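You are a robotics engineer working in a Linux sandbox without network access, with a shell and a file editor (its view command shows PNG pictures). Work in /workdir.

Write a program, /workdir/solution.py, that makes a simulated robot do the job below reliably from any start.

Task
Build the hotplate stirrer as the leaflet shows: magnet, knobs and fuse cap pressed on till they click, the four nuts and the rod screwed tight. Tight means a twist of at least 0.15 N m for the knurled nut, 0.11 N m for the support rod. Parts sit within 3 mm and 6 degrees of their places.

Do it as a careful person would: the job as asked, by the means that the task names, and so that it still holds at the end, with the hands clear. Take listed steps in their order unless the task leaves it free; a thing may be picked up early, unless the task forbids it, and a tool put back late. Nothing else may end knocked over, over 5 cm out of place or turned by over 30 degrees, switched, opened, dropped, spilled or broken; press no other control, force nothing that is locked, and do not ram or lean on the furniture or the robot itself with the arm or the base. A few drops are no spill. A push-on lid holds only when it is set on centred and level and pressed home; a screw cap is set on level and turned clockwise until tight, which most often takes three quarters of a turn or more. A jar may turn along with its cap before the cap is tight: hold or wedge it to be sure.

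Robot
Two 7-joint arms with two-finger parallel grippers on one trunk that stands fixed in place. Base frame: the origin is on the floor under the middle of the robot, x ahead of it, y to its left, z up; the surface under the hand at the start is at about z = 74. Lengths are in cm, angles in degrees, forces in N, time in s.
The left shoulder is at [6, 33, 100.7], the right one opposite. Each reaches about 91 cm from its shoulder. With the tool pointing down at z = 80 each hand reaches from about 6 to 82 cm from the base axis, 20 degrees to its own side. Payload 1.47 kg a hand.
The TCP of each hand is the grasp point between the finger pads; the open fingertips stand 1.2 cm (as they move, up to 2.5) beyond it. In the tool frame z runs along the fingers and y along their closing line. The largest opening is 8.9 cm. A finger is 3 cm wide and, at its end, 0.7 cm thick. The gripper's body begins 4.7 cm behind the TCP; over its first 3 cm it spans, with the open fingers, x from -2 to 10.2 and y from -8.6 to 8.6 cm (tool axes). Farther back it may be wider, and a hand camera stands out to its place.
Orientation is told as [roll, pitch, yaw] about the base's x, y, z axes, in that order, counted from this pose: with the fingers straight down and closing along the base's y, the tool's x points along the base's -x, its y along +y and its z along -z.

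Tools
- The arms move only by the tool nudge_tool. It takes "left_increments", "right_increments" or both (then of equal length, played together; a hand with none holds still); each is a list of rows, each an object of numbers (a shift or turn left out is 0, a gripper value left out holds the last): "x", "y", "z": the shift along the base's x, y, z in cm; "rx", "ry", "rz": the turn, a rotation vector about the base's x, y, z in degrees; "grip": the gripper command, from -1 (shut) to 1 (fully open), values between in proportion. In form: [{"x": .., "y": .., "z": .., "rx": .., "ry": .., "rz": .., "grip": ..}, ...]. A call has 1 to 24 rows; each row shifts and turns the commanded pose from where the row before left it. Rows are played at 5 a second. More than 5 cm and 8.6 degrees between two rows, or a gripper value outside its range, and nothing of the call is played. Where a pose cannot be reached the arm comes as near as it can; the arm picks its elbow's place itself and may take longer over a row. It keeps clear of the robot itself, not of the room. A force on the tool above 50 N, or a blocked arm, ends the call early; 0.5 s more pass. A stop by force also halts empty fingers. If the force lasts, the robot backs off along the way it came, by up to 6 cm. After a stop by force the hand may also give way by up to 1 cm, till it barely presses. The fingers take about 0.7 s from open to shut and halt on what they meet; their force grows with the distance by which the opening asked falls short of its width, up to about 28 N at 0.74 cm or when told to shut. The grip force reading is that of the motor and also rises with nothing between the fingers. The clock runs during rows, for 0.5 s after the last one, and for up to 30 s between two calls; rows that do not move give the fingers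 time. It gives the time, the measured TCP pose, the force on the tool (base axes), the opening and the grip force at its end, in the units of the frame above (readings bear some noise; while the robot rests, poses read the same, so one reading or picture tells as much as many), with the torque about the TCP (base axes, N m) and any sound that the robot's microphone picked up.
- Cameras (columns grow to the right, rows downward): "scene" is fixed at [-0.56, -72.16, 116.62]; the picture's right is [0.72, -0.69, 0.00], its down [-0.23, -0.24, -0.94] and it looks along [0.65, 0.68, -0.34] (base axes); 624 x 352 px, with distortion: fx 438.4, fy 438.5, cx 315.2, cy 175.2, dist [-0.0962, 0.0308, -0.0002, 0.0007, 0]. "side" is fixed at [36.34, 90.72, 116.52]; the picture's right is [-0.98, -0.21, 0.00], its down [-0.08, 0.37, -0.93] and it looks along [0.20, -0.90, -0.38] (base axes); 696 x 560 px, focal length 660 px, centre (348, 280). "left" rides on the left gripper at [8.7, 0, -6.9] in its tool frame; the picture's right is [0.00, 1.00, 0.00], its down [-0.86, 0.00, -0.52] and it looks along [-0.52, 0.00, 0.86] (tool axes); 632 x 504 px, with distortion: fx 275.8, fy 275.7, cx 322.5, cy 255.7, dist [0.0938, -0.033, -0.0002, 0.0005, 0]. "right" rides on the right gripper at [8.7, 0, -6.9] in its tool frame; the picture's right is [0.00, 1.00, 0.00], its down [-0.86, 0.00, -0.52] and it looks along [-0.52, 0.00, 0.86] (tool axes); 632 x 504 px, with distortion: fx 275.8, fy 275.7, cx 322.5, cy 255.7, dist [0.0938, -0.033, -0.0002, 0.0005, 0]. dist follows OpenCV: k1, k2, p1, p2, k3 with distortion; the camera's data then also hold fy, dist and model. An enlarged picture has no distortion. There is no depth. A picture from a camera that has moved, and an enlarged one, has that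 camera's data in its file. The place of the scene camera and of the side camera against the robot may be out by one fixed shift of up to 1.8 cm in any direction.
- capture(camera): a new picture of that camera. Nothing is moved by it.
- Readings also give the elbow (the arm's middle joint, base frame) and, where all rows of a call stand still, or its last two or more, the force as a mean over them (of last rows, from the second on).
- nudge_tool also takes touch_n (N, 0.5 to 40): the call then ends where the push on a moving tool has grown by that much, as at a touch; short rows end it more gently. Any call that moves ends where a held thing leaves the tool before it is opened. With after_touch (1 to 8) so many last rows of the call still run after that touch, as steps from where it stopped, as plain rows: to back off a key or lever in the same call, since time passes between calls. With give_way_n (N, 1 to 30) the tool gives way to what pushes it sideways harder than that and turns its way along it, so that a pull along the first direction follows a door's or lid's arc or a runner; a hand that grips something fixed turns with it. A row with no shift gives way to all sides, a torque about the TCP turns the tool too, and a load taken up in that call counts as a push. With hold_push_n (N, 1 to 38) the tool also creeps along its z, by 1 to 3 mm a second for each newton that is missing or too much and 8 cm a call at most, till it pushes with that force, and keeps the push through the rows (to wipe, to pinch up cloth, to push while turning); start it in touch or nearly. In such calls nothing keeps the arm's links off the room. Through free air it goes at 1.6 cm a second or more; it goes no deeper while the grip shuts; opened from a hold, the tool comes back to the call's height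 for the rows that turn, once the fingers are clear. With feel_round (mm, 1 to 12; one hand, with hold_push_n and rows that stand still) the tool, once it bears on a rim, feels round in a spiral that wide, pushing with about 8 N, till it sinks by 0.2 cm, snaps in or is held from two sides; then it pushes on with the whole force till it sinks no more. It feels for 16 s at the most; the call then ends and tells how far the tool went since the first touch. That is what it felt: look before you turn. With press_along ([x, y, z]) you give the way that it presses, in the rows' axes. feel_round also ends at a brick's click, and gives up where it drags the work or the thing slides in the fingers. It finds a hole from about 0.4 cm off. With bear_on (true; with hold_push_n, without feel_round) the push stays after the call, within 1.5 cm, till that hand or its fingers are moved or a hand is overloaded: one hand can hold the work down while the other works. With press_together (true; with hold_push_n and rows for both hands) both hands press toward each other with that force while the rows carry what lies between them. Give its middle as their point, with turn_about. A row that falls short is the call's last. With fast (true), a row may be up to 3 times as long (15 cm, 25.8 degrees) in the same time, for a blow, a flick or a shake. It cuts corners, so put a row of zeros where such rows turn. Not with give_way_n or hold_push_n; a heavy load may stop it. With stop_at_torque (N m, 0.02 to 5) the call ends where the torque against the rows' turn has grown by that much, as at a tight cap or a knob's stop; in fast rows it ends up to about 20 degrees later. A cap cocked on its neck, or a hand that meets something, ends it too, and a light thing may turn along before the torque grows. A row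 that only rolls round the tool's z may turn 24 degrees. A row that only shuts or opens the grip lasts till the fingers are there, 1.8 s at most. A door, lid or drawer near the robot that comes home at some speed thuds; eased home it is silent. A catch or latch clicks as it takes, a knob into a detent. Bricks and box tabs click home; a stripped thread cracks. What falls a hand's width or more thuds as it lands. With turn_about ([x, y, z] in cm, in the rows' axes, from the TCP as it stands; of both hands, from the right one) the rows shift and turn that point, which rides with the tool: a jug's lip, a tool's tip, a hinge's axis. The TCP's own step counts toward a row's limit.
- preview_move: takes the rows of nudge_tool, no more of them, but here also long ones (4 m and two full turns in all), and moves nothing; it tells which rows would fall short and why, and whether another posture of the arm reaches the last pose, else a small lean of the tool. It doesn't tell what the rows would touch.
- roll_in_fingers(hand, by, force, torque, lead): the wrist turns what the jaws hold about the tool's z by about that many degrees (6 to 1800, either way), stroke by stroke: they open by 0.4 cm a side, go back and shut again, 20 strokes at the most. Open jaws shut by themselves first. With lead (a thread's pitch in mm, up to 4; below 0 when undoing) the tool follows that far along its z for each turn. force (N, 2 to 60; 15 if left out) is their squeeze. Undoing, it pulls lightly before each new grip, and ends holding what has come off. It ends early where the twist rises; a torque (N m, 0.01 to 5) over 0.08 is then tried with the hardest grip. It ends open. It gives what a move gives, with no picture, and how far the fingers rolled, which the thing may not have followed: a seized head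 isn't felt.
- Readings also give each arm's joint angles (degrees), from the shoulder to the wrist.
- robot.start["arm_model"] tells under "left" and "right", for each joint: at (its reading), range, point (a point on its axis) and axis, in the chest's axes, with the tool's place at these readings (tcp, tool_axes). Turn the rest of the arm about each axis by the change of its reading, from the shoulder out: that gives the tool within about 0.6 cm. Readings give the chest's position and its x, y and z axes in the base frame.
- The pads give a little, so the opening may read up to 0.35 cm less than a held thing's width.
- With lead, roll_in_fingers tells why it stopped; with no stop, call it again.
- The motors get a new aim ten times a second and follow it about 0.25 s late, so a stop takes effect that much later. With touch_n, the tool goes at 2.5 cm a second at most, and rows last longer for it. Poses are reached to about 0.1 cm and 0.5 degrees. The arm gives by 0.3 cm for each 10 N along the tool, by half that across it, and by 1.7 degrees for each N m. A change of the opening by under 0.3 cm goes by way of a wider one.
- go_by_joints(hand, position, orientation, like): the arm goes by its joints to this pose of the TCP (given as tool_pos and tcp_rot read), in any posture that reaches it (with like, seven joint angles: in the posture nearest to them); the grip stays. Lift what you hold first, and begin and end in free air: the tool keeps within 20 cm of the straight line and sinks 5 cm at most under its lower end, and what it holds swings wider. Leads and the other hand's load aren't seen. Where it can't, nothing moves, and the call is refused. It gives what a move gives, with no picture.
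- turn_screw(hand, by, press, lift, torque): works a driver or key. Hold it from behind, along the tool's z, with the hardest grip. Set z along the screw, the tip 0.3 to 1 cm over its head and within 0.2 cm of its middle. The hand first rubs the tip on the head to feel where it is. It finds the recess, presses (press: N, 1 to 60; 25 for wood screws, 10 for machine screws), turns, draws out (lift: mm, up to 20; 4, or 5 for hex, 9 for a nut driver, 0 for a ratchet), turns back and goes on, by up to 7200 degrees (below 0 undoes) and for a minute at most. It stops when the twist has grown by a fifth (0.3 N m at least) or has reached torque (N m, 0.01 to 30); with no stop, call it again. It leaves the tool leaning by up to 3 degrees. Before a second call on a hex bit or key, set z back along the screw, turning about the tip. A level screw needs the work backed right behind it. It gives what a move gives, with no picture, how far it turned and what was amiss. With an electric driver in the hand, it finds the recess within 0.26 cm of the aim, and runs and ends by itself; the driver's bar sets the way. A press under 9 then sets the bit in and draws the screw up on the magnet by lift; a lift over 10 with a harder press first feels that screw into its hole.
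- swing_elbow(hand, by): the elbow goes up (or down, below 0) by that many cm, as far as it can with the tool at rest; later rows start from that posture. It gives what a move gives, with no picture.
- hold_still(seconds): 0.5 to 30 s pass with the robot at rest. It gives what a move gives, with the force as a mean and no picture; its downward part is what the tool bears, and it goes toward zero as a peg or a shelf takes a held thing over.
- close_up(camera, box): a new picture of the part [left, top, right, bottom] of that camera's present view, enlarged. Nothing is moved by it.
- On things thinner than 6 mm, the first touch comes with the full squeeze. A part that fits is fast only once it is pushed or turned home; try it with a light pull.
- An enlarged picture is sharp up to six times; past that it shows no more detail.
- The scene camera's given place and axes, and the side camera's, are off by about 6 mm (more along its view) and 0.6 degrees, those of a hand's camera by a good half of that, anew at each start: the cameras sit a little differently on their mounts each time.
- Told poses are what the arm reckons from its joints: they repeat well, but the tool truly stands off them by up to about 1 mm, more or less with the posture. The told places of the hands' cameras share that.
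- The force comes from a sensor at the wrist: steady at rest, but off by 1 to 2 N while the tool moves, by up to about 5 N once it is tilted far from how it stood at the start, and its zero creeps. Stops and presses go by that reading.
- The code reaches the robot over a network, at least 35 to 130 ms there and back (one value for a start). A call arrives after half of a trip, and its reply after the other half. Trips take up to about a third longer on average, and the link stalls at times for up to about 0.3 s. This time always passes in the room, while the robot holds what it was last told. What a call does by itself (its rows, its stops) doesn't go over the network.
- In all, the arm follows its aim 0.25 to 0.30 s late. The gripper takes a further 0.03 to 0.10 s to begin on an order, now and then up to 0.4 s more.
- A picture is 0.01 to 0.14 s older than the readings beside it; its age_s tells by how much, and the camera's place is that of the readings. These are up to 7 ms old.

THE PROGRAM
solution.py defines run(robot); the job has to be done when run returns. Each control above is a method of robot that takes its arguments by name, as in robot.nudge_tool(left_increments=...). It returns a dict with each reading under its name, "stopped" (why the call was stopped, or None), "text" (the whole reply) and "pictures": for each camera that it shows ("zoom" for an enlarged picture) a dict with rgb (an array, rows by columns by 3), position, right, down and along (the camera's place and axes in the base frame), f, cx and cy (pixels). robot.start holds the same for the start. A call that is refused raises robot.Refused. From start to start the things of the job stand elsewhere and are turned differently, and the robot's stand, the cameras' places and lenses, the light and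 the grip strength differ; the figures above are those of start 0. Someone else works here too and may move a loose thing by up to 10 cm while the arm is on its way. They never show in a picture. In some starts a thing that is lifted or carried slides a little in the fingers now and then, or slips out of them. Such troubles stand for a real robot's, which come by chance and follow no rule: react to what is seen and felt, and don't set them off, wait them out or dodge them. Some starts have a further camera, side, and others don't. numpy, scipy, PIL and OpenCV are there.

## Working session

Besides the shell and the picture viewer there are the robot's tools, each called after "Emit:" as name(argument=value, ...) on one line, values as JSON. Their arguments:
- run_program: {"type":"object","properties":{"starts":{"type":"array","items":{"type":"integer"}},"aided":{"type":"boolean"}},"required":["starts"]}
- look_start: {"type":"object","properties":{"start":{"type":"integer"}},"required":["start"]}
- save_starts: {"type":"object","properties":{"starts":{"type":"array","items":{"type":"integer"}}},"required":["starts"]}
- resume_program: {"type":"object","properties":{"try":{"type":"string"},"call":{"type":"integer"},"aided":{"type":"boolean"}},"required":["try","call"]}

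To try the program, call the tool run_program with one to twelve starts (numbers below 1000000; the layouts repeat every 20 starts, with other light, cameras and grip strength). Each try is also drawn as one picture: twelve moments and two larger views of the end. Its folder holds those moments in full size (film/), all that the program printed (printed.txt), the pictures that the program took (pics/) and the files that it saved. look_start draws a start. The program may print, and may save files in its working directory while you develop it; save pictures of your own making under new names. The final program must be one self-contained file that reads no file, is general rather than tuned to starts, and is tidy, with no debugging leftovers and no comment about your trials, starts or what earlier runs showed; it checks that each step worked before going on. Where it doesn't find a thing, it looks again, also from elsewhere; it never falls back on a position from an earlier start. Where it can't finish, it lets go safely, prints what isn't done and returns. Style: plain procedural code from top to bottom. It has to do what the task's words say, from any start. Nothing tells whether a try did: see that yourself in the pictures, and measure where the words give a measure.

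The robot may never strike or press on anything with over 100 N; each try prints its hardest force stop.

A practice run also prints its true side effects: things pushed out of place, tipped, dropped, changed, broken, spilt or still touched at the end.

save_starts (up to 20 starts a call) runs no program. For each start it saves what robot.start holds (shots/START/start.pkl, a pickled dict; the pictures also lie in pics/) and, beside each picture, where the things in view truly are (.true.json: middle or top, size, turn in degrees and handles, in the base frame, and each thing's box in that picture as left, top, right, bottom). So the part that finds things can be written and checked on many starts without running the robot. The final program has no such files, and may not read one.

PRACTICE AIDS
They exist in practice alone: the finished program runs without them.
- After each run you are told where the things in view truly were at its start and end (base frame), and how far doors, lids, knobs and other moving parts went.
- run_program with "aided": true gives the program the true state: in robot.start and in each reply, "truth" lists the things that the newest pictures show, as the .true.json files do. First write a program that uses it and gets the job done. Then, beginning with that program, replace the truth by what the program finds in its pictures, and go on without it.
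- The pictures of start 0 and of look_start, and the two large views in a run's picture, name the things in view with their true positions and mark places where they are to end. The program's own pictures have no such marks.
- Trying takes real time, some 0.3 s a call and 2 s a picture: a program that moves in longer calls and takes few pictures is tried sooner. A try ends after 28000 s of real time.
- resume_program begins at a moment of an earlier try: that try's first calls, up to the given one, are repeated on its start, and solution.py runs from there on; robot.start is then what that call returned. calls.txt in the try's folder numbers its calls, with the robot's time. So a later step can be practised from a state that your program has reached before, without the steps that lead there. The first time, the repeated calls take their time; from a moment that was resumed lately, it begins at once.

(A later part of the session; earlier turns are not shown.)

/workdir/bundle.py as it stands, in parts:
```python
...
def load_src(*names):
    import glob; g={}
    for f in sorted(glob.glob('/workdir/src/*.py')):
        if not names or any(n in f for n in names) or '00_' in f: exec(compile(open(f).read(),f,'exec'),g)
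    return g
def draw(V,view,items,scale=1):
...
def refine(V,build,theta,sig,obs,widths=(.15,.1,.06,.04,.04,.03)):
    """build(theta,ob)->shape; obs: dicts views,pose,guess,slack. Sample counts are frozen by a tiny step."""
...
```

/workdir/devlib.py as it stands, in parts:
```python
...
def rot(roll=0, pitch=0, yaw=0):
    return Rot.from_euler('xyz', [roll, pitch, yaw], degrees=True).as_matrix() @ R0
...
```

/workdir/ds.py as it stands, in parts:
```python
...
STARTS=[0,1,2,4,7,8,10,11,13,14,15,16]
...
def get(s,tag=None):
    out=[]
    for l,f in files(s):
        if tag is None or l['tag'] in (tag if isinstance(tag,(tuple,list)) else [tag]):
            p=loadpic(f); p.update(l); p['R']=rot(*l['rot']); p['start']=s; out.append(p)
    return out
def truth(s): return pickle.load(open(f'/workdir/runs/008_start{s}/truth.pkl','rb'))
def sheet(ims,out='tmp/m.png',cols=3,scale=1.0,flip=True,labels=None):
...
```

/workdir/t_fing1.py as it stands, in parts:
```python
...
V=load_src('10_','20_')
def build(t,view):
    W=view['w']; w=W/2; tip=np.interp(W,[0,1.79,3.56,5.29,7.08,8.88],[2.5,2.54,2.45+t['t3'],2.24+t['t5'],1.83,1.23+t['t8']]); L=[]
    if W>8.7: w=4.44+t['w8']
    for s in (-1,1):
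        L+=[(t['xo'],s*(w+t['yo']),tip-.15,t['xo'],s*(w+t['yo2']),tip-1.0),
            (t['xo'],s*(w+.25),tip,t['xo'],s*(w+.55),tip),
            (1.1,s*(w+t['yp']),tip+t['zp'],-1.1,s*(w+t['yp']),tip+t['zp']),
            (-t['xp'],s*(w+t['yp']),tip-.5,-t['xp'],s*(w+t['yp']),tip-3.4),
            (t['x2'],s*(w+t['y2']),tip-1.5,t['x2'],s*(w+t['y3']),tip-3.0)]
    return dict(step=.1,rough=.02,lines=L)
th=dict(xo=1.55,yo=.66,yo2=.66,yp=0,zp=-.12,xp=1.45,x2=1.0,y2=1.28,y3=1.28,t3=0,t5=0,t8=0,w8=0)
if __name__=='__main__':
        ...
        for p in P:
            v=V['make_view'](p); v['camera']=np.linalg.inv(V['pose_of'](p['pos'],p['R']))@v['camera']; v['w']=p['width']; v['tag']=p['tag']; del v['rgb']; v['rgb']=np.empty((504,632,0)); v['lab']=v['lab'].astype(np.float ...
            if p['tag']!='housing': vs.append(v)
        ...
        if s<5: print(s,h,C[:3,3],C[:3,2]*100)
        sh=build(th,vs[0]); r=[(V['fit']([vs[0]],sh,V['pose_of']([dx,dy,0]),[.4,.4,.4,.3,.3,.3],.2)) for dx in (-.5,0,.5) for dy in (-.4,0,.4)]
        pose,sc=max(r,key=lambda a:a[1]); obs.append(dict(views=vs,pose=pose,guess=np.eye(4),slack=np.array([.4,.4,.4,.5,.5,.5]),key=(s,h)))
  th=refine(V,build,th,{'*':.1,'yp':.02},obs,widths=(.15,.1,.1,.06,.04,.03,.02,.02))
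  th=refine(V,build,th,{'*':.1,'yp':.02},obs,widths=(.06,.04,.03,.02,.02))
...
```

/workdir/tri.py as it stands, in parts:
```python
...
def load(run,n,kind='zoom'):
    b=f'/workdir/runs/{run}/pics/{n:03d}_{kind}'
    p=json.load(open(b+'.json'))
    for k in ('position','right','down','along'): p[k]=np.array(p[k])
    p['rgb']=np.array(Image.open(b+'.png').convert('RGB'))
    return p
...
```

```bash
cd /workdir; python3 - <<'EOF'
s=open('t_fing1.py').read()
s=s.replace("tip=np.interp(W,[0,1.79,3.56,5.29,7.08,8.88],[2.5,2.54,2.45+t['t3'],2.24+t['t5'],1.83,1.23+t['t8']]); L=[]\n    if W>8.7: w=4.44+t['w8']","L=[]\n    w=4.44+t['w8'] if W>8.7 else w\n    tip=np.sqrt(5.5**2-(w-.89)**2)-2.96")
s=s.replace("th=dict(xo=1.55,yo=.66,yo2=.66,yp=0,zp=-.12,xp=1.45,x2=1.0,y2=1.28,y3=1.28,t3=0,t5=0,t8=0,w8=0)","th=dict(xo=1.6,yo=.71,yo2=.71,yp=0,zp=0,xp=1.45,x2=.8,y2=1.4,y3=1.4,w8=0)")
s=s.replace("V['pose_of']([dx,dy,0]),[.4,.4,.4,.3,.3,.3],.2)) for dx in (-.5,0,.5) for dy in (-.4,0,.4)]","V['pose_of']([dx,dy,dz]),[.4,.4,.4,.3,.3,.3],.2)) for dx in (-.5,0,.5) for dy in (-.3,.3) for dz in (-.5,0,.5)]")
s=s.replace("widths=(.15,.1,.1,.06,.04,.03,.02,.02)","widths=(.1,.06,.06,.04,.03,.02,.02)")
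s+="""  ims=[]
  for ob in obs[8:10]:
    P=[p for p in get(ob['key'][0]) if p['hand']==ob['key'][1] and p['tag'] in [v['tag'] for v in ob['views']]]
    for v,p in list(zip(ob['views'],P))[:4]:
        v['rgb']=p['rgb']; ims.append(draw(V,v,[(build(th,v),ob['pose'])],1.5)[350:])
  sheet(ims,cols=2,flip=False)
"""
open('t_fing1.py','w').write(s)
EOF
python3 t_fing1.py | tail -27
```

```text
support 0.63 xo=1.578(0.047) yo=0.711(0.005) yo2=0.712(0.004) yp=0.009(0.002) zp=0.104(0.010) xp=1.471(0.048) x2=0.777(0.048) y2=1.407(0.005) y3=1.404(0.006) w8=0.011(0.003)
support 0.67 xo=1.564(0.047) yo=0.711(0.004) yo2=0.712(0.004) yp=0.008(0.002) zp=0.106(0.009) xp=1.483(0.048) x2=0.761(0.048) y2=1.408(0.005) y3=1.406(0.006) w8=0.011(0.003)
(0, 'left') [ 0.38 -0.37 -0.64] [0.14 0.31 0.07] single [-0.01  0.01  0.04] [-0.09 -0.18  0.18] 0.98
(0, 'right') [-0.31  0.24 -0.11] [ 0.51  0.13 -0.64] single [ 0.    0.01 -0.07] [-0.19  0.19  0.14] 0.65
(1, 'left') [ 0.31  0.27 -0.54] [ 0.13 -0.14  0.54] single [ 0.   -0.02  0.  ] [-0.11  0.04 -0.23] 1.0
(1, 'right') [-0.12  0.07 -0.83] [-0.2   0.29 -0.16] single [-0.01 -0.   -0.  ] [-0.01 -0.13 -0.02] 0.98
(2, 'left') [-0.16 -0.24  0.1 ] [-0.01  0.15  0.45] single [ 0.   -0.02 -0.  ] [-0.15  0.1  -0.29] 1.0
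(2, 'right') [ 0.09 -0.11 -0.46] [ 0.17 -0.06 -0.03] single [-0.    0.01  0.  ] [0.07 0.   0.09] 1.0
(4, 'left') [ 0.09 -0.35 -0.16] [ 0.14  0.08 -0.15] single [ 0.02 -0.01 -0.04] [ 0.15  0.11 -0.05] 0.41
(4, 'right') [-0.33 -0.43 -0.03] [ 0.15  0.15 -0.1 ] single [-0.01  0.01  0.  ] [ 0.14 -0.06  0.21] 0.97
(7, 'left') [-0.33  0.05  0.44] [-0.04  0.07 -0.11] single [-0.    0.01 -0.02] [-0.08 -0.13  0.08] 0.98
(7, 'right') [ 0.22 -0.19 -0.01] [ 0.   -0.37  0.83] single [ 0.   -0.03  0.03] [ 0.07 -0.11 -0.39] 0.95
(8, 'left') [ 0.22  0.24 -0.16] [-0.   -0.45  0.12] single [ 0.01 -0.01 -0.01] [-0.07  0.18 -0.15] 0.99
(8, 'right') [-0.28  0.3  -0.14] [-0.04 -0.03  0.05] single [ 0.   -0.01  0.  ] [-0.08  0.04 -0.14] 0.99
(10, 'left') [ 0.26 -0.38  0.06] [ 0.41 -0.04 -0.03] single [-0.   -0.   -0.02] [ 0.07 -0.1  -0.05] 0.97
(10, 'right') [ 0.38  0.31 -0.18] [ 0.4  -0.14 -0.16] single [ 0.01 -0.   -0.  ] [-0.06 -0.09 -0.09] 0.56
(11, 'left') [-0.25  0.12 -0.02] [ 0.07 -0.37  0.13] single [ 0.   -0.01  0.05] [ 0.24  0.09 -0.13] 0.97
(11, 'right') [-0.61  0.33  0.72] [-0.25  0.27  0.45] single [-0.01 -0.    0.  ] [-0.05 -0.2  -0.04] 0.61
(13, 'left') [ 0.02  0.11 -0.49] [-0.02  0.01  0.15] single [-0.   -0.   -0.02] [ 0.1  -0.22  0.  ] 0.98
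(13, 'right') [ 0.28 -0.1  -0.28] [-0.11 -0.01 -0.17] single [-0.    0.    0.01] [ 0.02 -0.06  0.07] 1.0
(14, 'left') [-0.25 -0.36  0.03] [ 0.4  -0.4  -0.36] single [0.   0.01 0.01] [-0.09  0.06  0.09] 0.99
(14, 'right') [-0.28 -0.2   0.38] [-0.16 -0.18 -0.32] single [ 0.    0.02 -0.06] [-0.18  0.15  0.32] 0.99
(15, 'left') [0.29 0.31 0.44] [-0.07  0.19  0.29] single [-0.01 -0.01 -0.  ] [-0.05 -0.2  -0.2 ] 0.98
(15, 'right') [-0.18  0.28 -0.31] [0.01 0.4  0.09] single [-0.01 -0.01  0.02] [-0.01 -0.16 -0.12] 0.98
(16, 'left') [-0.3   0.27  0.84] [ 0.05 -0.31 -0.15] single [ 0.01  0.03 -0.07] [-0.05  0.35  0.42] 0.98
(16, 'right') [ 0.16 -0.23 -0.4 ] [-0.13  0.24  0.43] single [-0.   -0.01  0.01] [-0.01 -0.   -0.16] 0.99
[-0.03 -0.   -0.07] [ 0.06 -0.01  0.05]
```

View /workdir/tmp/m.png

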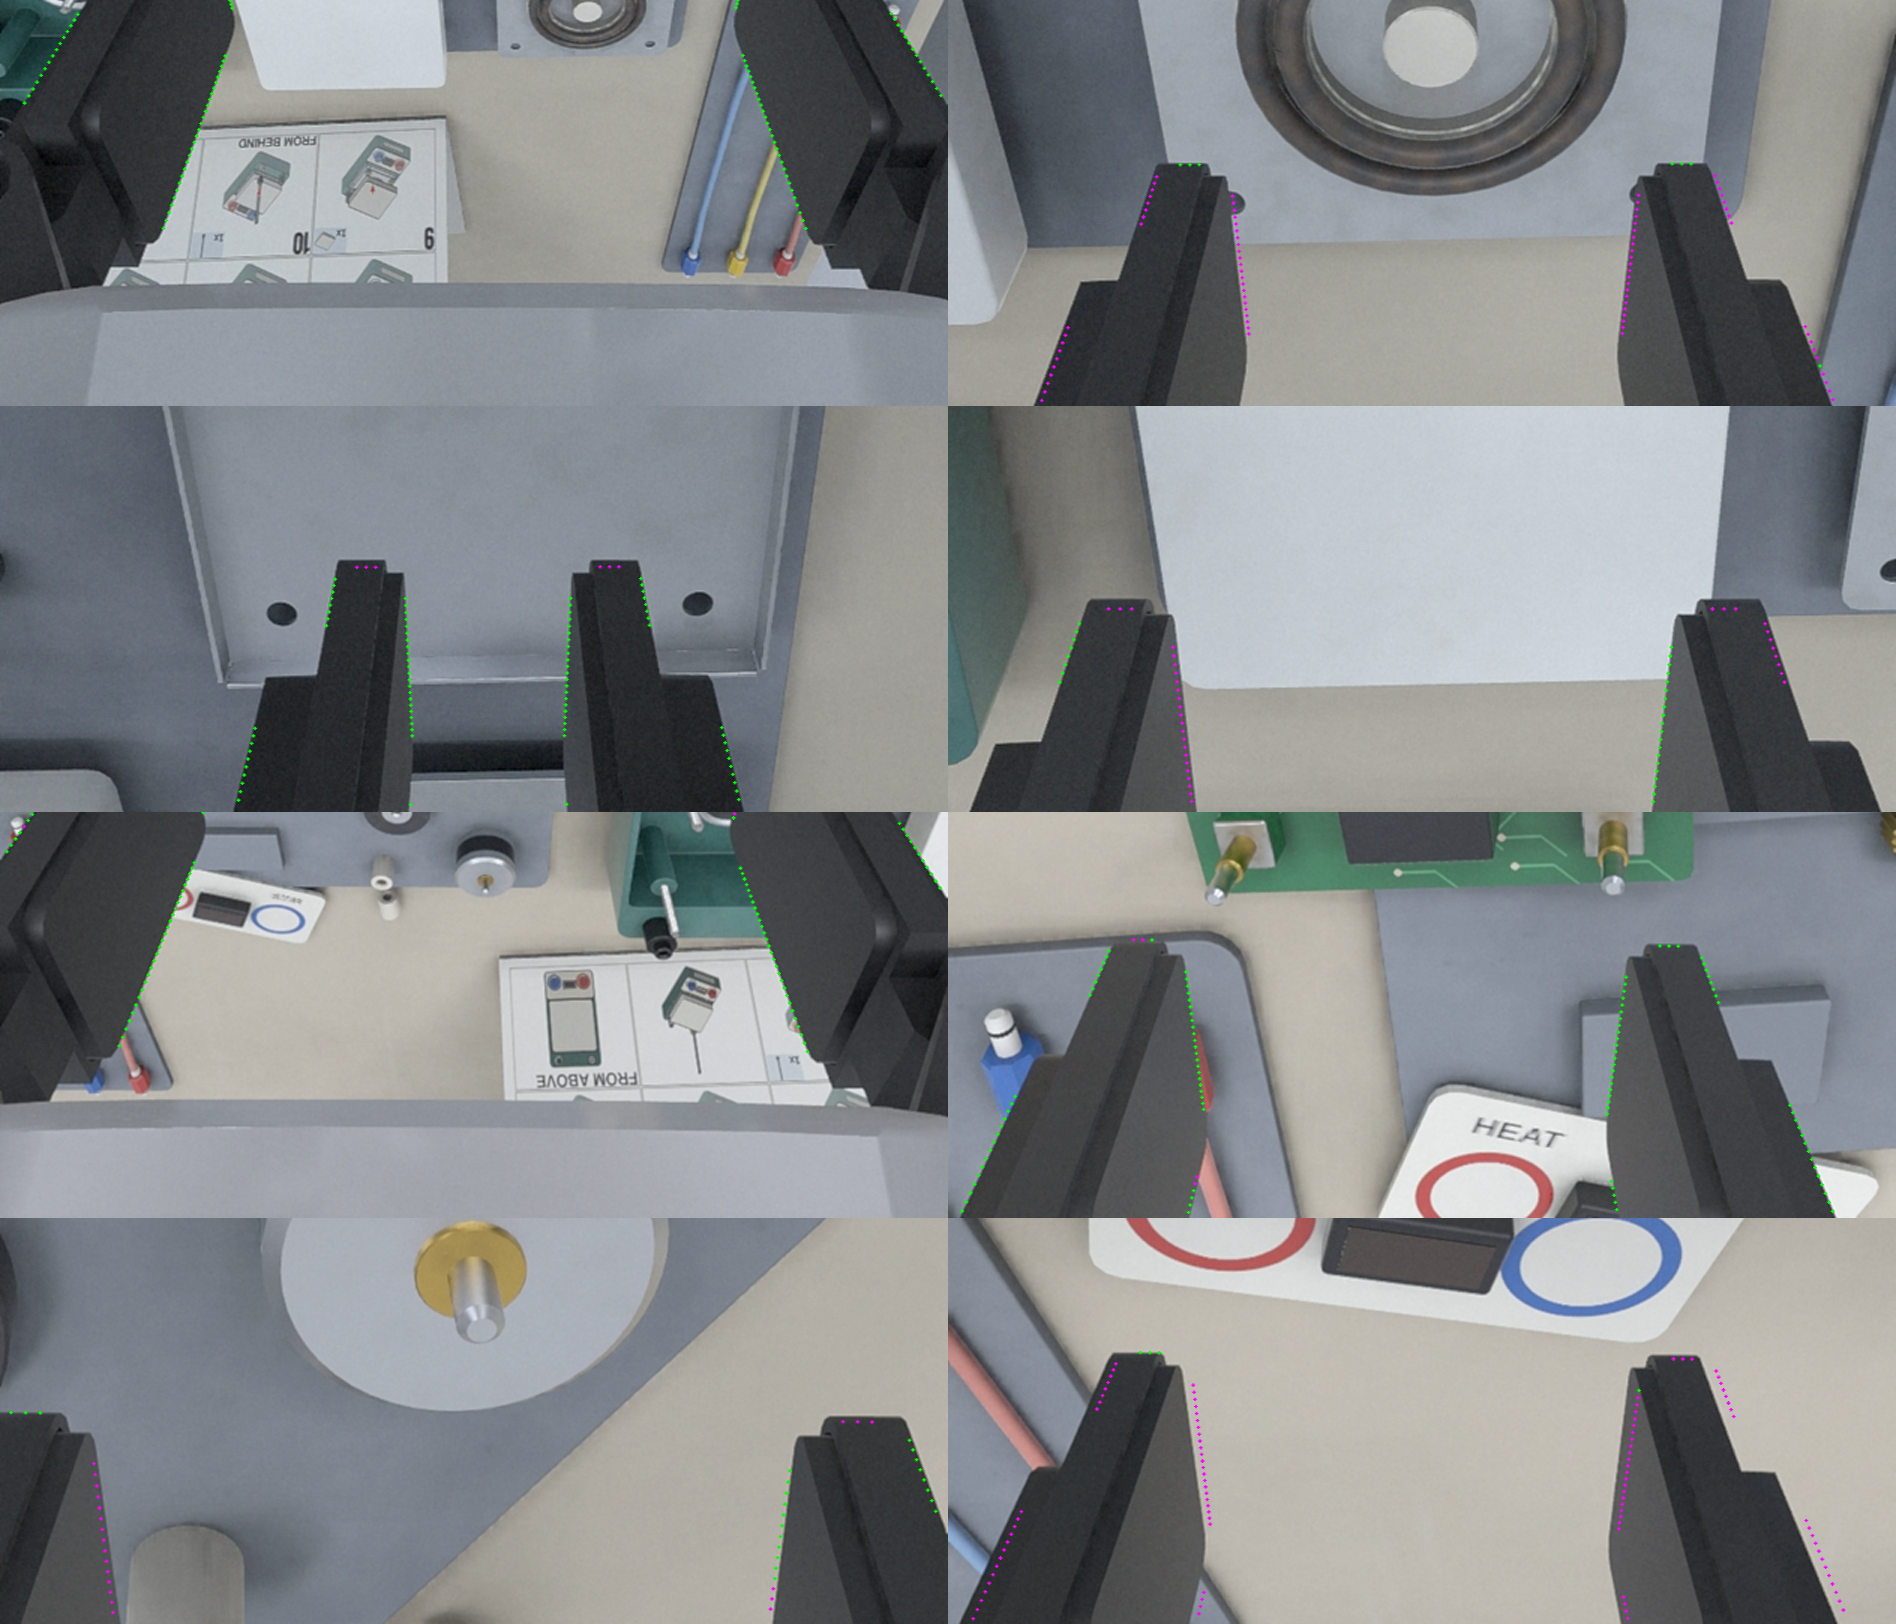

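```bash
cd /workdir; python3 - <<'EOF'
s=open('t_fing1.py').read()
s=s.replace("v['camera']=np.linalg.inv(V['pose_of'](p['pos'],p['R']))@v['camera'];","v['camera']=C0;")
s=s.replace("        vs=[]\n","        vs=[]; st=pickle.load(open(f'shots/{s}/start.pkl','rb')); C0=np.linalg.inv(V['pose_of'](st[h+'_tool_pos'],rot(*st[h+'_tcp_rot'])))@V['make_view'](st['pictures'][h])['camera']\n")
s=s.replace("""sh=build(th,vs[0]); r=[(V['fit']([vs[0]],sh,V['pose_of']([dx,dy,dz]),[.4,.4,.4,.3,.3,.3],.2)) for dx in (-.5,0,.5) for dy in (-.3,.3) for dz in (-.5,0,.5)]""",
"""sh=build(th,vs[0]); g=[V['scan'](vs[0],sh,[V['pose_of']([0,0,dz])],1.2,.06)[0] for dz in np.arange(-1.1,1.2,.1)]
        r=[V['fit']([vs[0]],sh,q,[.4,.4,.4,.3,.3,.3],.08) for _,q in sorted(g,key=lambda a:-a[0])[:4]]""")
s=s.replace("zp=0,xp=1.45","zp=0.1,xp=1.48")
open('t_fing1.py','w').write(s)
EOF
python3 t_fing1.py | tail -27
```

```text
support 0.99 xo=1.576(0.047) yo=0.699(0.003) yo2=0.700(0.003) yp=0.005(0.002) zp=0.121(0.008) xp=1.466(0.047) x2=0.770(0.047) y2=1.396(0.004) y3=1.400(0.005) w8=-0.004(0.002)
support 0.99 xo=1.567(0.047) yo=0.700(0.003) yo2=0.700(0.003) yp=0.004(0.002) zp=0.120(0.008) xp=1.474(0.047) x2=0.760(0.047) y2=1.396(0.004) y3=1.400(0.005) w8=-0.003(0.002)
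(0, 'left') [ 0.43 -0.37 -0.64] [0.13 0.23 0.29] single [-0.01 -0.    0.02] [ 0.02 -0.13  0.01] 0.98
(0, 'right') [ 0.3   0.07 -0.51] [-0.12  0.26  0.37] single [-0.  0.  0.] [0.03 0.06 0.02] 1.0
(1, 'left') [ 0.33  0.26 -0.6 ] [ 0.02 -0.09  0.29] single [-0. -0.  0.] [-0.03 -0.   -0.05] 0.99
(1, 'right') [-0.1   0.07 -0.89] [-0.13  0.19 -0.15] single [-0.   -0.    0.01] [-0.02 -0.07 -0.03] 0.98
(2, 'left') [-0.16 -0.25  0.02] [-0.09  0.47  0.11] single [-0.   -0.    0.01] [-0.01 -0.02 -0.06] 0.99
(2, 'right') [ 0.14 -0.12 -0.49] [ 0.12 -0.26 -0.05] single [ 0.  0. -0.] [0.04 0.05 0.03] 1.0
(4, 'left') [-0.88  0.12  0.61] [ 0.13 -0.05 -0.  ] single [ 0.  0. -0.] [0.03 0.08 0.02] 0.99
(4, 'right') [-0.3  -0.37 -0.09] [0.25 0.15 0.13] single [-0.  0.  0.] [ 0.07 -0.06  0.08] 0.97
(7, 'left') [-0.26  0.02  0.41] [-0.06 -0.11  0.03] single [ 0. -0.  0.] [-0.04  0.06 -0.04] 0.98
(7, 'right') [ 0.23 -0.27 -0.04] [-0.16 -0.62  0.29] single [ 0.   -0.   -0.01] [0.06 0.03 0.01] 0.93
(8, 'left') [ 0.25  0.26 -0.2 ] [ 0.09 -0.46 -0.  ] single [ 0.01 -0.   -0.02] [-0.03  0.15 -0.06] 1.0
(8, 'right') [-0.24  0.3  -0.2 ] [-0.24  0.1  -0.09] single [-0. -0.  0.] [-0.02 -0.01 -0.05] 0.98
(10, 'left') [ 0.32 -0.4   0.01] [ 0.22 -0.56  0.39] single [ 0.01 -0.   -0.02] [-0.01  0.18 -0.01] 0.84
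(10, 'right') [-0.36 -0.02  0.31] [-0.14 -0.1   0.05] single [ 0. -0.  0.] [ 0.03  0.03 -0.02] 0.98
(11, 'left') [-0.24  0.11 -0.03] [ 0.37 -0.21 -0.08] single [ 0.    0.   -0.01] [0.06 0.03 0.07] 0.98
(11, 'right') [0.01 0.04 0.05] [ 0.17 -0.02  0.08] single [-0. -0.  0.] [ 0.02 -0.03 -0.06] 0.97
(13, 'left') [ 0.04  0.1  -0.58] [ 0.14 -0.34  0.1 ] single [ 0.  0. -0.] [ 0.04 -0.04  0.06] 1.0
(13, 'right') [ 0.37 -0.11 -0.36] [-0.09 -0.09 -0.1 ] single [-0.  0.  0.] [ 0.06 -0.03  0.02] 1.0
(14, 'left') [-0.19 -0.37 -0.08] [ 0.51 -0.14 -0.05] single [-0.   -0.    0.01] [ 0.01 -0.1  -0.07] 0.99
(14, 'right') [-0.22 -0.24  0.27] [-0.28  0.03  0.11] single [ 0.   -0.   -0.01] [ 0.    0.04 -0.03] 1.0
(15, 'left') [0.33 0.34 0.39] [-0.07  0.    0.15] single [-0.   -0.    0.01] [-0.05 -0.06 -0.04] 0.98
(15, 'right') [-0.16  0.3  -0.35] [-0.09 -0.04 -0.02] single [ 0. -0.  0.] [ 0.01  0.04 -0.04] 0.99
(16, 'left') [-0.27  0.27  0.75] [ 0.08 -0.43  0.34] single [ 0.01  0.   -0.04] [0.08 0.43 0.04] 0.99
(16, 'right') [ 0.19 -0.28 -0.49] [-0.31  0.17  0.26] single [-0. -0.  0.] [ 0.03  0.03 -0.03] 0.99
[-0.02 -0.02 -0.11] [ 0.02 -0.08  0.1 ]
```

```bash
cd /workdir; cat > t_obj.py <<'EOF'
import sys,pickle
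from ds import *; from bundle import *
np.set_printoptions(precision=2,suppress=True,linewidth=200)
V=load_src('10_','20_'); M=pickle.load(open('mounts.pkl','rb'))
def hand_shape(W):
    w=W/2; tip=np.sqrt(5.5**2-(w-.89)**2)-2.96; B=[]
    for s in (-1,1):
        for x,a,b,z0,z1 in ((1.6,0,.7,-3.6,.1),(.8,.7,1.4,-4.5,-.9),(1.0,0,2.5,-8,-3.4)):
            B.append((-x,x,*sorted((s*(w+a),s*(w+b))),tip+z0,tip+z1))
    return dict(blocks=B+[(-3,3,-4.6,4.6,-12,-4.7)])
def view(p):
    v=V['make_view'](p,M[p['start'],p['hand']]); v['hidden_by']=[(hand_shape(p['width']),V['pose_of'](p['pos'],p['R']))]; v['p']=p; return v
TAG=dict(housing='housing',spacer='ceramic spacer',knob=('red knob','blue knob'),cap='fuse cap',magnet='ring magnet',motor='stirrer motor',fuse='fuse',board='circuit board',panel='control panel',shield='heat shield',heater='heater plate',top='white top plate',nut='nut',rod=('rod',))
def cases(name,maxtilt=0):
    for s in STARTS:
        T=truth(s)
        for p in get(s,TAG[name]):
            if name in('nut','rod'): yield p,None; continue
            t=min(T,key=lambda t:np.linalg.norm(np.array(t['centre'])-p['P']))
            if t['tilt']<=maxtilt: yield p,t
def tpose(t): return V['flat_pose'](*t['centre'][:2],t['foot_top_z'][0],t['yaw']+90)
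def calib(name,build,th,sig={'*':.1},n=16,rad=.15,zs=.05,show=6,scale=1):
    obs=[]
    for p,t in cases(name):
        v=view(p)
        if t: g=tpose(t)
        elif name=='nut':
            r=[V['scan'](v,build(th,v),[V['flat_pose'](*p['P'][:2],z)],1,.06)[0] for z in (74,74.6)]; r=[V['fit']([v],build(th,v),q,[1,1,.02,20,20,1],.1) for _,q in r]; g,sc=max(r,key=lambda a:a[1])
            if V['tilt_of'](g)>3 or sc<.6: continue
            g=V['flat_pose'](*g[:2,3],74 if g[2,3]<74.3 else 74.6)
        else: g=V['scan'](v,build(th,v),[V['flat_pose'](*p['P'][:2],74.8)],1.5,.06)[0][1]
        pose,sc=V['fit']([v],build(th,v),g,[.2,.2,zs,.2,.2,1],rad)
        obs.append(dict(views=[v],pose=pose,guess=g,slack=np.array([.15,.15,zs,.2,.2,1])))
        if len(obs)>=n: break
    for k in range(2): th=refine(V,build,th,sig,obs,widths=(.1,.07,.05,.04,.03) if k==0 else (.04,.03,.03))
    E=np.array([(o['pose'][:3,3]-o['guess'][:3,3])@o['views'][0]['p']['R'] for o in obs]); print(name,len(obs),'tool-frame err mean',E.mean(0),'sd',E.std(0))
    return [draw(V,o['views'][0],[(build(th,o['views'][0]),o['pose'])],scale) for o in obs[::max(1,len(obs)//show)][:show]]
EOF
cat > t_o1.py <<'EOF'
from t_obj import *
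H=[(5.0, 5.0), (5.0, -5.0), (-5.0, 5.0), (-5.0, -5.0)]
def housing(t,v):
    ST=[(t['su']+x*t['sp']/5,y*t['sp']/5) for x,y in H]; z=t['z']
    return dict(step=0.5, rough=0.04,
        frames=[(-t['L'], t['L'], -t['W'], t['W'], z, 1.4), (t['a0'], t['a1'], -t['wi'], t['wi'], z, 0.9), (t['b0'], t['b1'], -t['wi'], t['wi'], z, 0.9),(-t['L2'], t['L2'], -t['W2'], t['W2'], t['z0'], 1.4)],
        rings=[(t['su'], 0, t['sr'], t['sz']),(t['su'], 0, t['sr2'], t['sz']), (t['bu'], 5, t['br'], t['bz']), (t['bu'], 5, t['bh'], t['bz']),(t['fu'], -5, t['fr'], t['fz']),(t['fu'], -5, t['fr'], z)]+[(x,y,.22,t['top']) for x,y in ST],
        posts=[(x, y, t['r1'], 5.8, 9.2) for x, y in ST] + [(x, y, t['r2'], 1.5, 5.8) for x, y in ST]
        + [(t['bu'], 5, t['br'], 5.8, 6.9), (t['fu'], -5, t['fr'], 5.8, 7.2)],
        blocks=V['SHAPES']['housing']['blocks'])
ims=calib('housing',housing,dict(su=2.15,sp=5,z=5.75,L=12.85,W=7.8,a0=-4.8,a1=9.6,wi=7.2,b0=-12.25,b1=-5.4,L2=12.85,W2=7.8,z0=.1,sr=2.55,sr2=2.3,sz=2.2,bu=11.5,br=1.15,bz=7.0,bh=.5,fu=11.5,fr=1.1,fz=7.3,top=9.35,r1=.3,r2=.75),n=40,show=4,scale=1.5)
sheet(ims,cols=2)
EOF
time python3 t_o1.py
```

```text
support 0.63 su=2.102(0.004) sp=5.000(0.003) z=5.588(0.016) L=12.835(0.007) W=7.744(0.004) a0=-4.926(0.005) a1=9.479(0.007) wi=7.295(0.004) b0=-12.311(0.008) b1=-5.476(0.005) L2=12.969(0.031) W2=7.746(0.017) z0=0.209(0.070) sr=2.569(0.003) sr2=2.283(0.004) sz=2.138(0.018) bu=11.371(0.010) br=1.157(0.004) bz=6.945(0.016) bh=0.493(0.006) fu=11.330(0.009) fr=1.063(0.004) fz=7.257(0.017) top=9.188(0.015) r1=0.295(0.002) r2=0.834(0.003)
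support 0.71 su=2.107(0.004) sp=5.002(0.003) z=5.546(0.015) L=12.844(0.007) W=7.743(0.004) a0=-4.931(0.005) a1=9.479(0.007) wi=7.302(0.004) b0=-12.321(0.007) b1=-5.478(0.005) L2=13.023(0.029) W2=7.761(0.015) z0=0.287(0.057) sr=2.578(0.003) sr2=2.272(0.003) sz=2.104(0.017) bu=11.350(0.009) br=1.163(0.004) bz=6.927(0.015) bh=0.492(0.006) fu=11.310(0.008) fr=1.054(0.003) fz=7.233(0.016) top=9.145(0.014) r1=0.296(0.002) r2=0.878(0.002)
housing 40 tool-frame err mean [-0.01  0.01  0.  ] sd [0.09 0.06 0.05]
real	0m15.074s
user	0m15.139s
sys	0m0.140s
```

View /workdir/tmp/m.png

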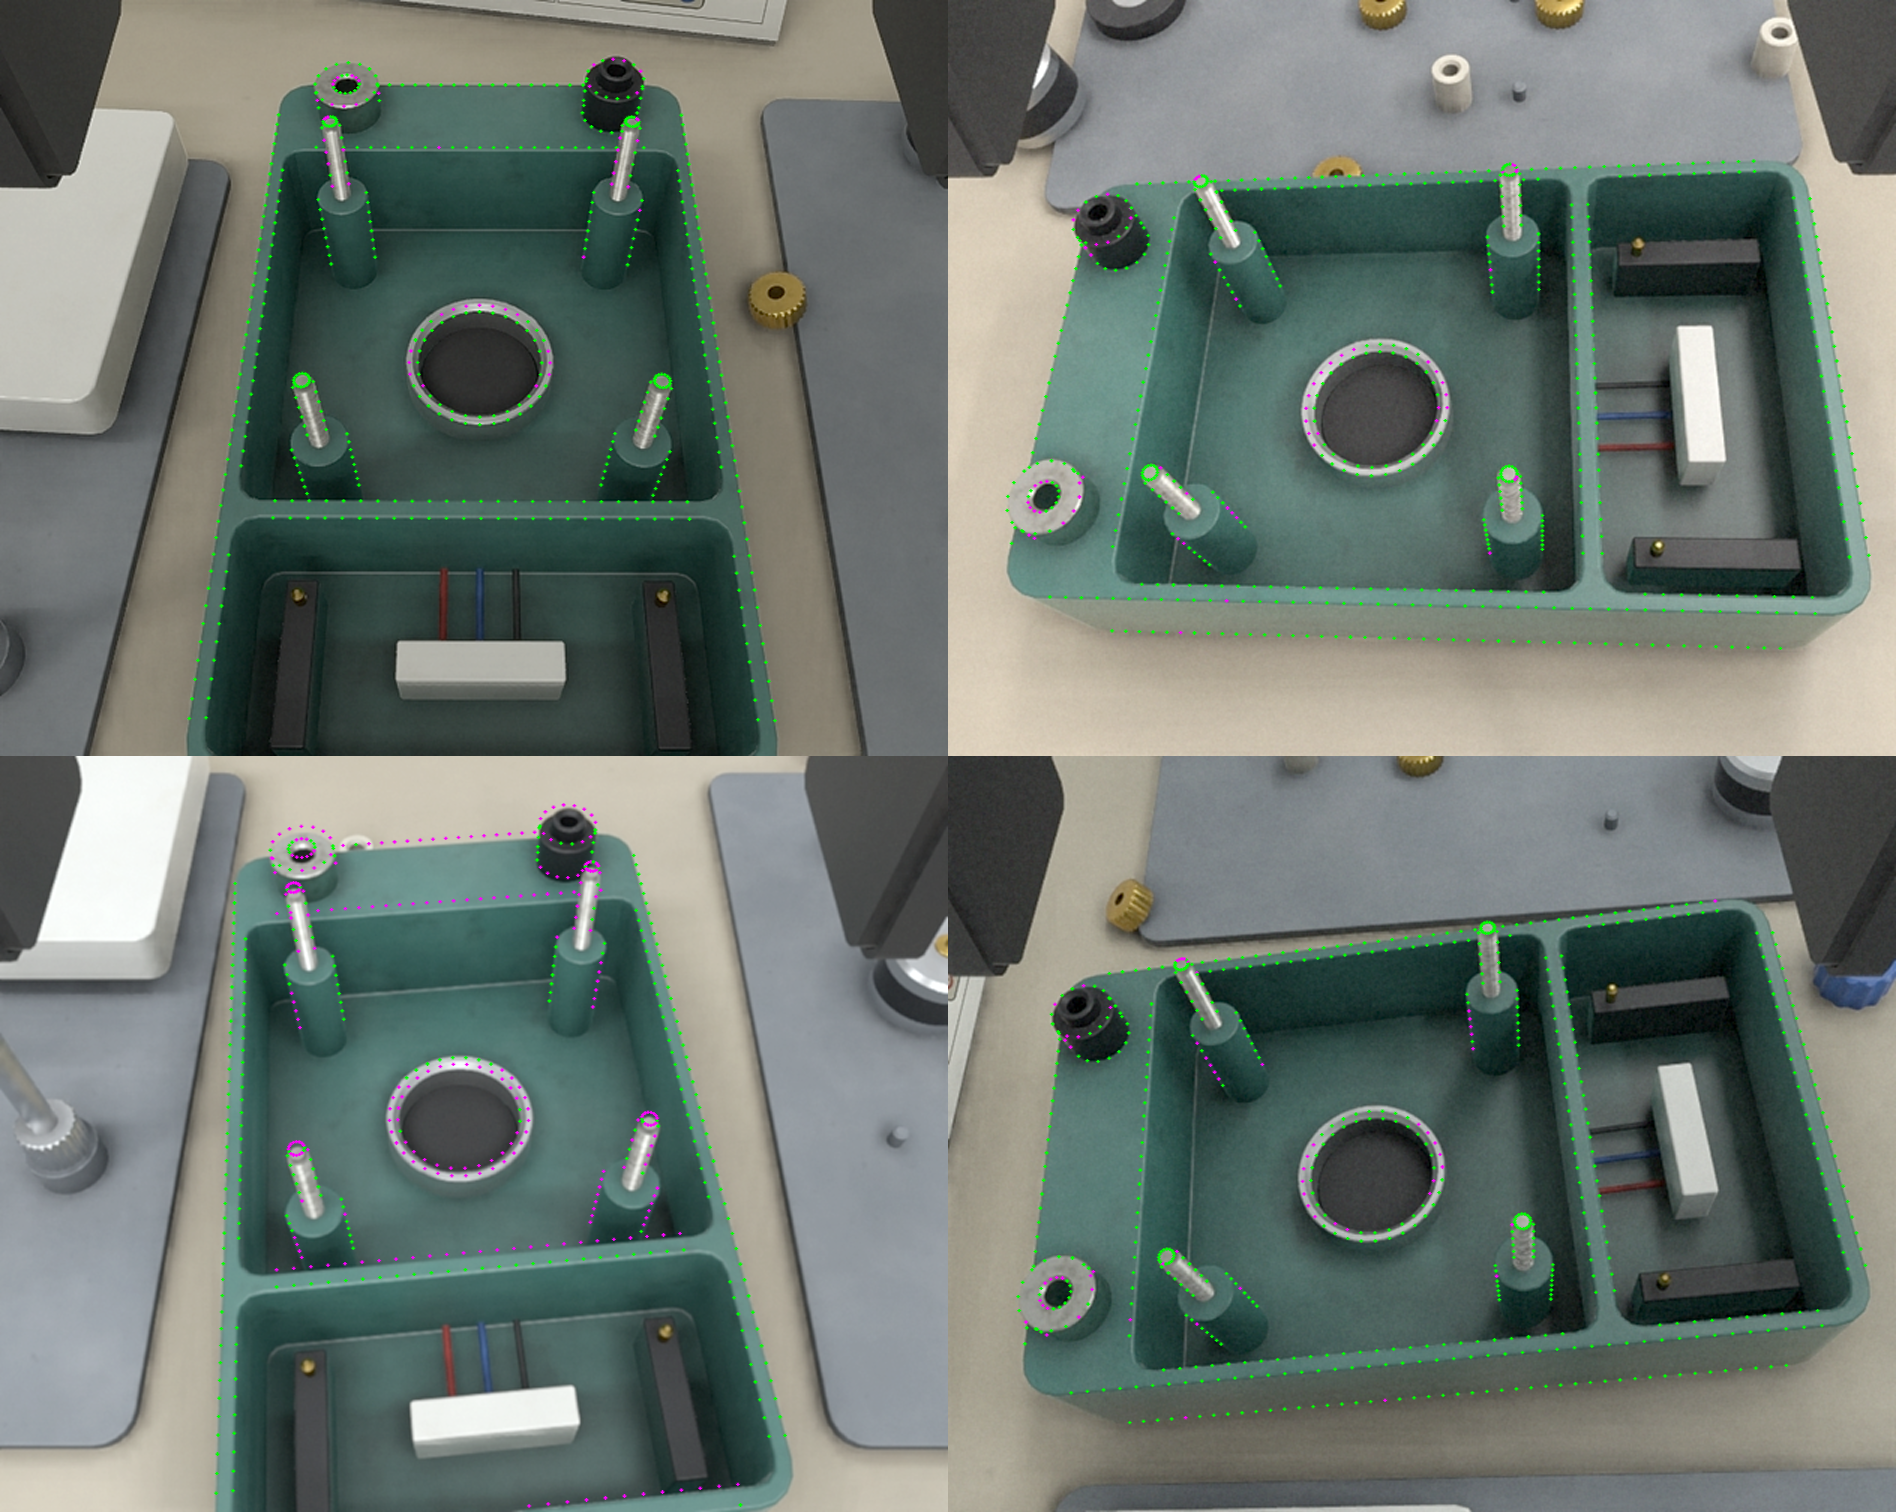

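```bash
cd /workdir; python3 - <<'EOF'
s=open('t_obj.py').read()
s=s.replace("def view(p):\n    v=V['make_view'](p,M[p['start'],p['hand']]);","GAUGE=np.array([0.,0,-.17])\ndef view(p):\n    v=V['make_view'](p,M[p['start'],p['hand']]); v['camera'][:3,3]+=p['R']@GAUGE;")
s=s.replace("        pose,sc=V['fit']([v],build(th,v),g,[.2,.2,zs,.2,.2,1],rad)\n","        pose,sc=V['fit']([v],build(th,v),V['scan'](v,build(th,v),[g],.48,.06)[0][1],[.2,.2,zs,.2,.2,1],rad)\n")
open('t_obj.py','w').write(s)
EOF
cat > t_o2.py <<'EOF'
from t_obj import *
H=[(5.0, 5.0), (5.0, -5.0), (-5.0, 5.0), (-5.0, -5.0)]; SH=V['SHAPES']; ims=[]
ims+=calib('magnet',lambda t,v:dict(step=0.2, rough=0.025, posts=[(0, 0, t['r'], 0, 1.0)],rings=[(0, 0, t['r'], 0.0), (0, 0, t['r'], t['h']), (0, 0, t['r1'], t['h']), (0, 0, t['r2'], t['h'])]),dict(r=2.4,h=1.0,r1=1.05,r2=.42),{'*':.1,'h':.001},zs=.15,show=2)
ims+=calib('spacer',lambda t,v:dict(step=0.12, rough=0.025, posts=[(0, 0, t['r'], 0, 2.0)],rings=[(0, 0, t['r'], t['z0']), (0, 0, t['r0'], 2.0), (0, 0, t['r1'], t['z1']),(0,0,t['r2'],2.0)]),dict(r=.8,r0=.78,z0=.02,r1=.36,z1=1.84,r2=.55),n=24,zs=.15,show=2)
ims+=calib('heater',lambda t,v:dict(step=0.4, rough=0.03, frames=[(-t['a'], t['a'], -t['a'], t['a'], t['z'], 0.7)],rings=[(x, y, t['rh'], t['z']) for x, y in H] + [(0, 0, t['rb'], 1.5), (0, 0, t['rc'], t['zc']),(0, 0, t['ri'], t['zi'])],posts=[(0, 0, t['rb'], 0.4, 1.5)], blocks=[(-6.3, 6.3, -6.3, 6.3, 0, 0.35)]),dict(a=6.3,z=.4,rh=.4,rb=1,rc=4.2,zc=.9,ri=2.6,zi=.9),zs=.15,show=2)
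ims+=calib('top',lambda t,v:dict(step=0.4, rough=0.04, frames=[(-t['a'], t['a'], -t['a'], t['a'], t['z'], 1.0), (-6.8, 6.8, -6.8, 6.8, t['z0'], 1.0)],blocks=[(-6.8, 6.8, -6.8, 6.8, 0, 2.35)]),dict(a=6.78,z=2.38,z0=0),show=2)
ims+=calib('shield',lambda t,v:dict(step=0.4, rough=0.03, frames=[(-t['a'], t['a'], -t['a'], t['a'], t['z'], 0.3), (-t['a'], t['a'], -t['a'], t['a'], 0, 0.3)],rings=[(x, y, t['rh'], t['zh']) for x, y in H],blocks=SH['shield']['blocks']),dict(a=6.6,z=1.0,rh=.4,zh=.15),show=2)
ims+=calib('nut',lambda t,v:dict(step=0.12, rough=0.05, posts=[(0, 0, t['r'], 0, 1.0)],rings=[(0, 0, t['r0'], 0), (0, 0, t['r1'], t['h']), (0, 0, t['rh'], t['h2'])]),dict(r=1.05,r0=1.03,r1=1.03,h=.95,rh=.33,h2=1.0),n=24,show=2)
ims+=calib('knob',lambda t,v:dict(step=0.12, rough=0.08, posts=[(0, 0, t['r'], 0, 1.8)], rings=[(0, 0, t['r0'], 0), (0, 0, t['r1'], t['h'])]),dict(r=1.48,r0=1.44,r1=1.44,h=1.75),show=2)
ims+=calib('cap',lambda t,v:dict(step=0.1, rough=0.06, posts=[(0, 0, t['r'], 0, 2.1)], rings=[(0, 0, t['r0'], 0), (0, 0, t['r1'], t['h'])]),dict(r=1.03,r0=1,r1=1,h=2.05),show=2)
ims+=calib('motor',lambda t,v:dict(step=0.2, rough=0.03, posts=[(0, 0, t['r'], 0, 2.8), (0, 0, t['rs'], 3.1, 4.0)],rings=[(0, 0, t['r'], t['z1']), (0, 0, t['r'], t['z2']), (0, 0, t['r'], t['z3']), (0, 0, t['rt'], t['zt']), (0, 0, t['rb'], t['zb']),(0,0,t['r'],t['z0'])]),dict(r=2.2,rs=.25,z1=.6,z2=2.3,z3=2.8,rt=2.0,zt=3.0,rb=.6,zb=3.1,z0=.15),show=2)
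ims+=calib('fuse',lambda t,v:dict(step=0.06, rough=0.02, posts=[(0, 0, t['r'], 1.3, 3.15),(0, 0, t['R'], 0, 1.15)], rings=[(0, 0, t['rt'], 3.2), (0, 0, t['r'], 3.12), (0, 0, t['r'], t['z1']),(0, 0, t['R'], t['Z']), (0, 0, t['R'], 0), (0, 0, t['Ri'], t['Z'])]),dict(r=.32,rt=.24,z1=2.6,R=.75,Z=1.2,Ri=.45),show=2)
sheet(ims,cols=5,scale=.63)
EOF
python3 t_o1.py; python3 t_o2.py | awk 'NR%3!=1'
```

```text
support 0.80 su=2.117(0.003) sp=5.002(0.002) z=5.641(0.013) L=12.860(0.006) W=7.762(0.004) a0=-4.934(0.004) a1=9.493(0.006) wi=7.320(0.003) b0=-12.330(0.006) b1=-5.484(0.004) L2=12.984(0.038) W2=7.869(0.021) z0=0.124(0.077) sr=2.578(0.003) sr2=2.278(0.003) sz=2.172(0.015) bu=11.317(0.007) br=1.191(0.003) bz=6.992(0.013) bh=0.425(0.004) fu=11.320(0.007) fr=1.054(0.003) fz=7.312(0.015) top=9.223(0.012) r1=0.300(0.002) r2=0.808(0.004)
support 0.82 su=2.117(0.003) sp=5.005(0.002) z=5.626(0.013) L=12.867(0.006) W=7.765(0.003) a0=-4.937(0.004) a1=9.497(0.006) wi=7.323(0.003) b0=-12.339(0.006) b1=-5.487(0.004) L2=13.033(0.033) W2=7.927(0.018) z0=0.239(0.067) sr=2.582(0.003) sr2=2.278(0.003) sz=2.160(0.015) bu=11.315(0.007) br=1.191(0.003) bz=6.978(0.013) bh=0.417(0.004) fu=11.318(0.007) fr=1.051(0.003) fz=7.306(0.015) top=9.206(0.012) r1=0.301(0.002) r2=0.866(0.003)
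housing 40 tool-frame err mean [0.01 0.01 0.  ] sd [0.1  0.07 0.04]
support 0.93 r=2.378(0.006) h=0.999(0.001) r1=1.074(0.003) r2=0.420(0.004)
magnet 12 tool-frame err mean [0.04 0.01 0.09] sd [0.04 0.06 0.03]
support 0.94 r=0.794(0.002) r0=0.791(0.002) z0=0.119(0.008) r1=0.349(0.002) z1=1.926(0.005) r2=0.471(0.002)
spacer 24 tool-frame err mean [0.05 0.03 0.03] sd [0.04 0.12 0.02]
support 0.87 a=6.299(0.003) z=0.333(0.009) rh=0.366(0.002) rb=0.989(0.003) rc=4.194(0.003) zc=0.866(0.010) ri=2.556(0.004) zi=0.929(0.012)
heater 12 tool-frame err mean [0.02 0.03 0.13] sd [0.06 0.03 0.03]
support 1.00 a=6.788(0.010) z=2.180(0.041) z0=-0.034(0.071)
top 12 tool-frame err mean [0.04 0.04 0.  ] sd [0.11 0.05 0.02]
support 0.97 a=6.593(0.003) z=0.914(0.007) rh=0.358(0.002) zh=0.108(0.007)
shield 12 tool-frame err mean [0.03 0.02 0.06] sd [0.07 0.04 0.03]
support 0.87 r=1.080(0.007) r0=1.079(0.009) r1=1.006(0.004) h=0.941(0.023) rh=0.326(0.007) h2=0.960(0.026)
nut 11 tool-frame err mean [-0.04 -0.05 -0.  ] sd [0.15 0.14 0.01]
support 0.83 r=1.472(0.006) r0=1.481(0.010) r1=1.463(0.005) h=1.592(0.025)
knob 16 tool-frame err mean [ 0.   -0.01  0.  ] sd [0.04 0.06 0.  ]
support 0.94 r=1.027(0.005) r0=1.033(0.009) r1=1.019(0.005) h=1.910(0.021)
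cap 11 tool-frame err mean [ 0.04  0.01 -0.  ] sd [0.07 0.06 0.02]
support 0.92 r=2.187(0.005) rs=0.248(0.005) z1=0.713(0.037) z2=2.096(0.034) z3=2.740(0.032) rt=1.989(0.005) zt=2.950(0.032) rb=0.610(0.005) zb=3.028(0.033) z0=0.121(0.039)
motor 10 tool-frame err mean [0.03 0.01 0.  ] sd [0.05 0.06 0.03]
support 0.95 r=0.309(0.001) rt=0.239(0.002) z1=2.543(0.007) R=0.764(0.001) Z=1.167(0.004) Ri=0.453(0.002)
fuse 12 tool-frame err mean [0.05 0.04 0.02] sd [0.05 0.03 0.02]
```

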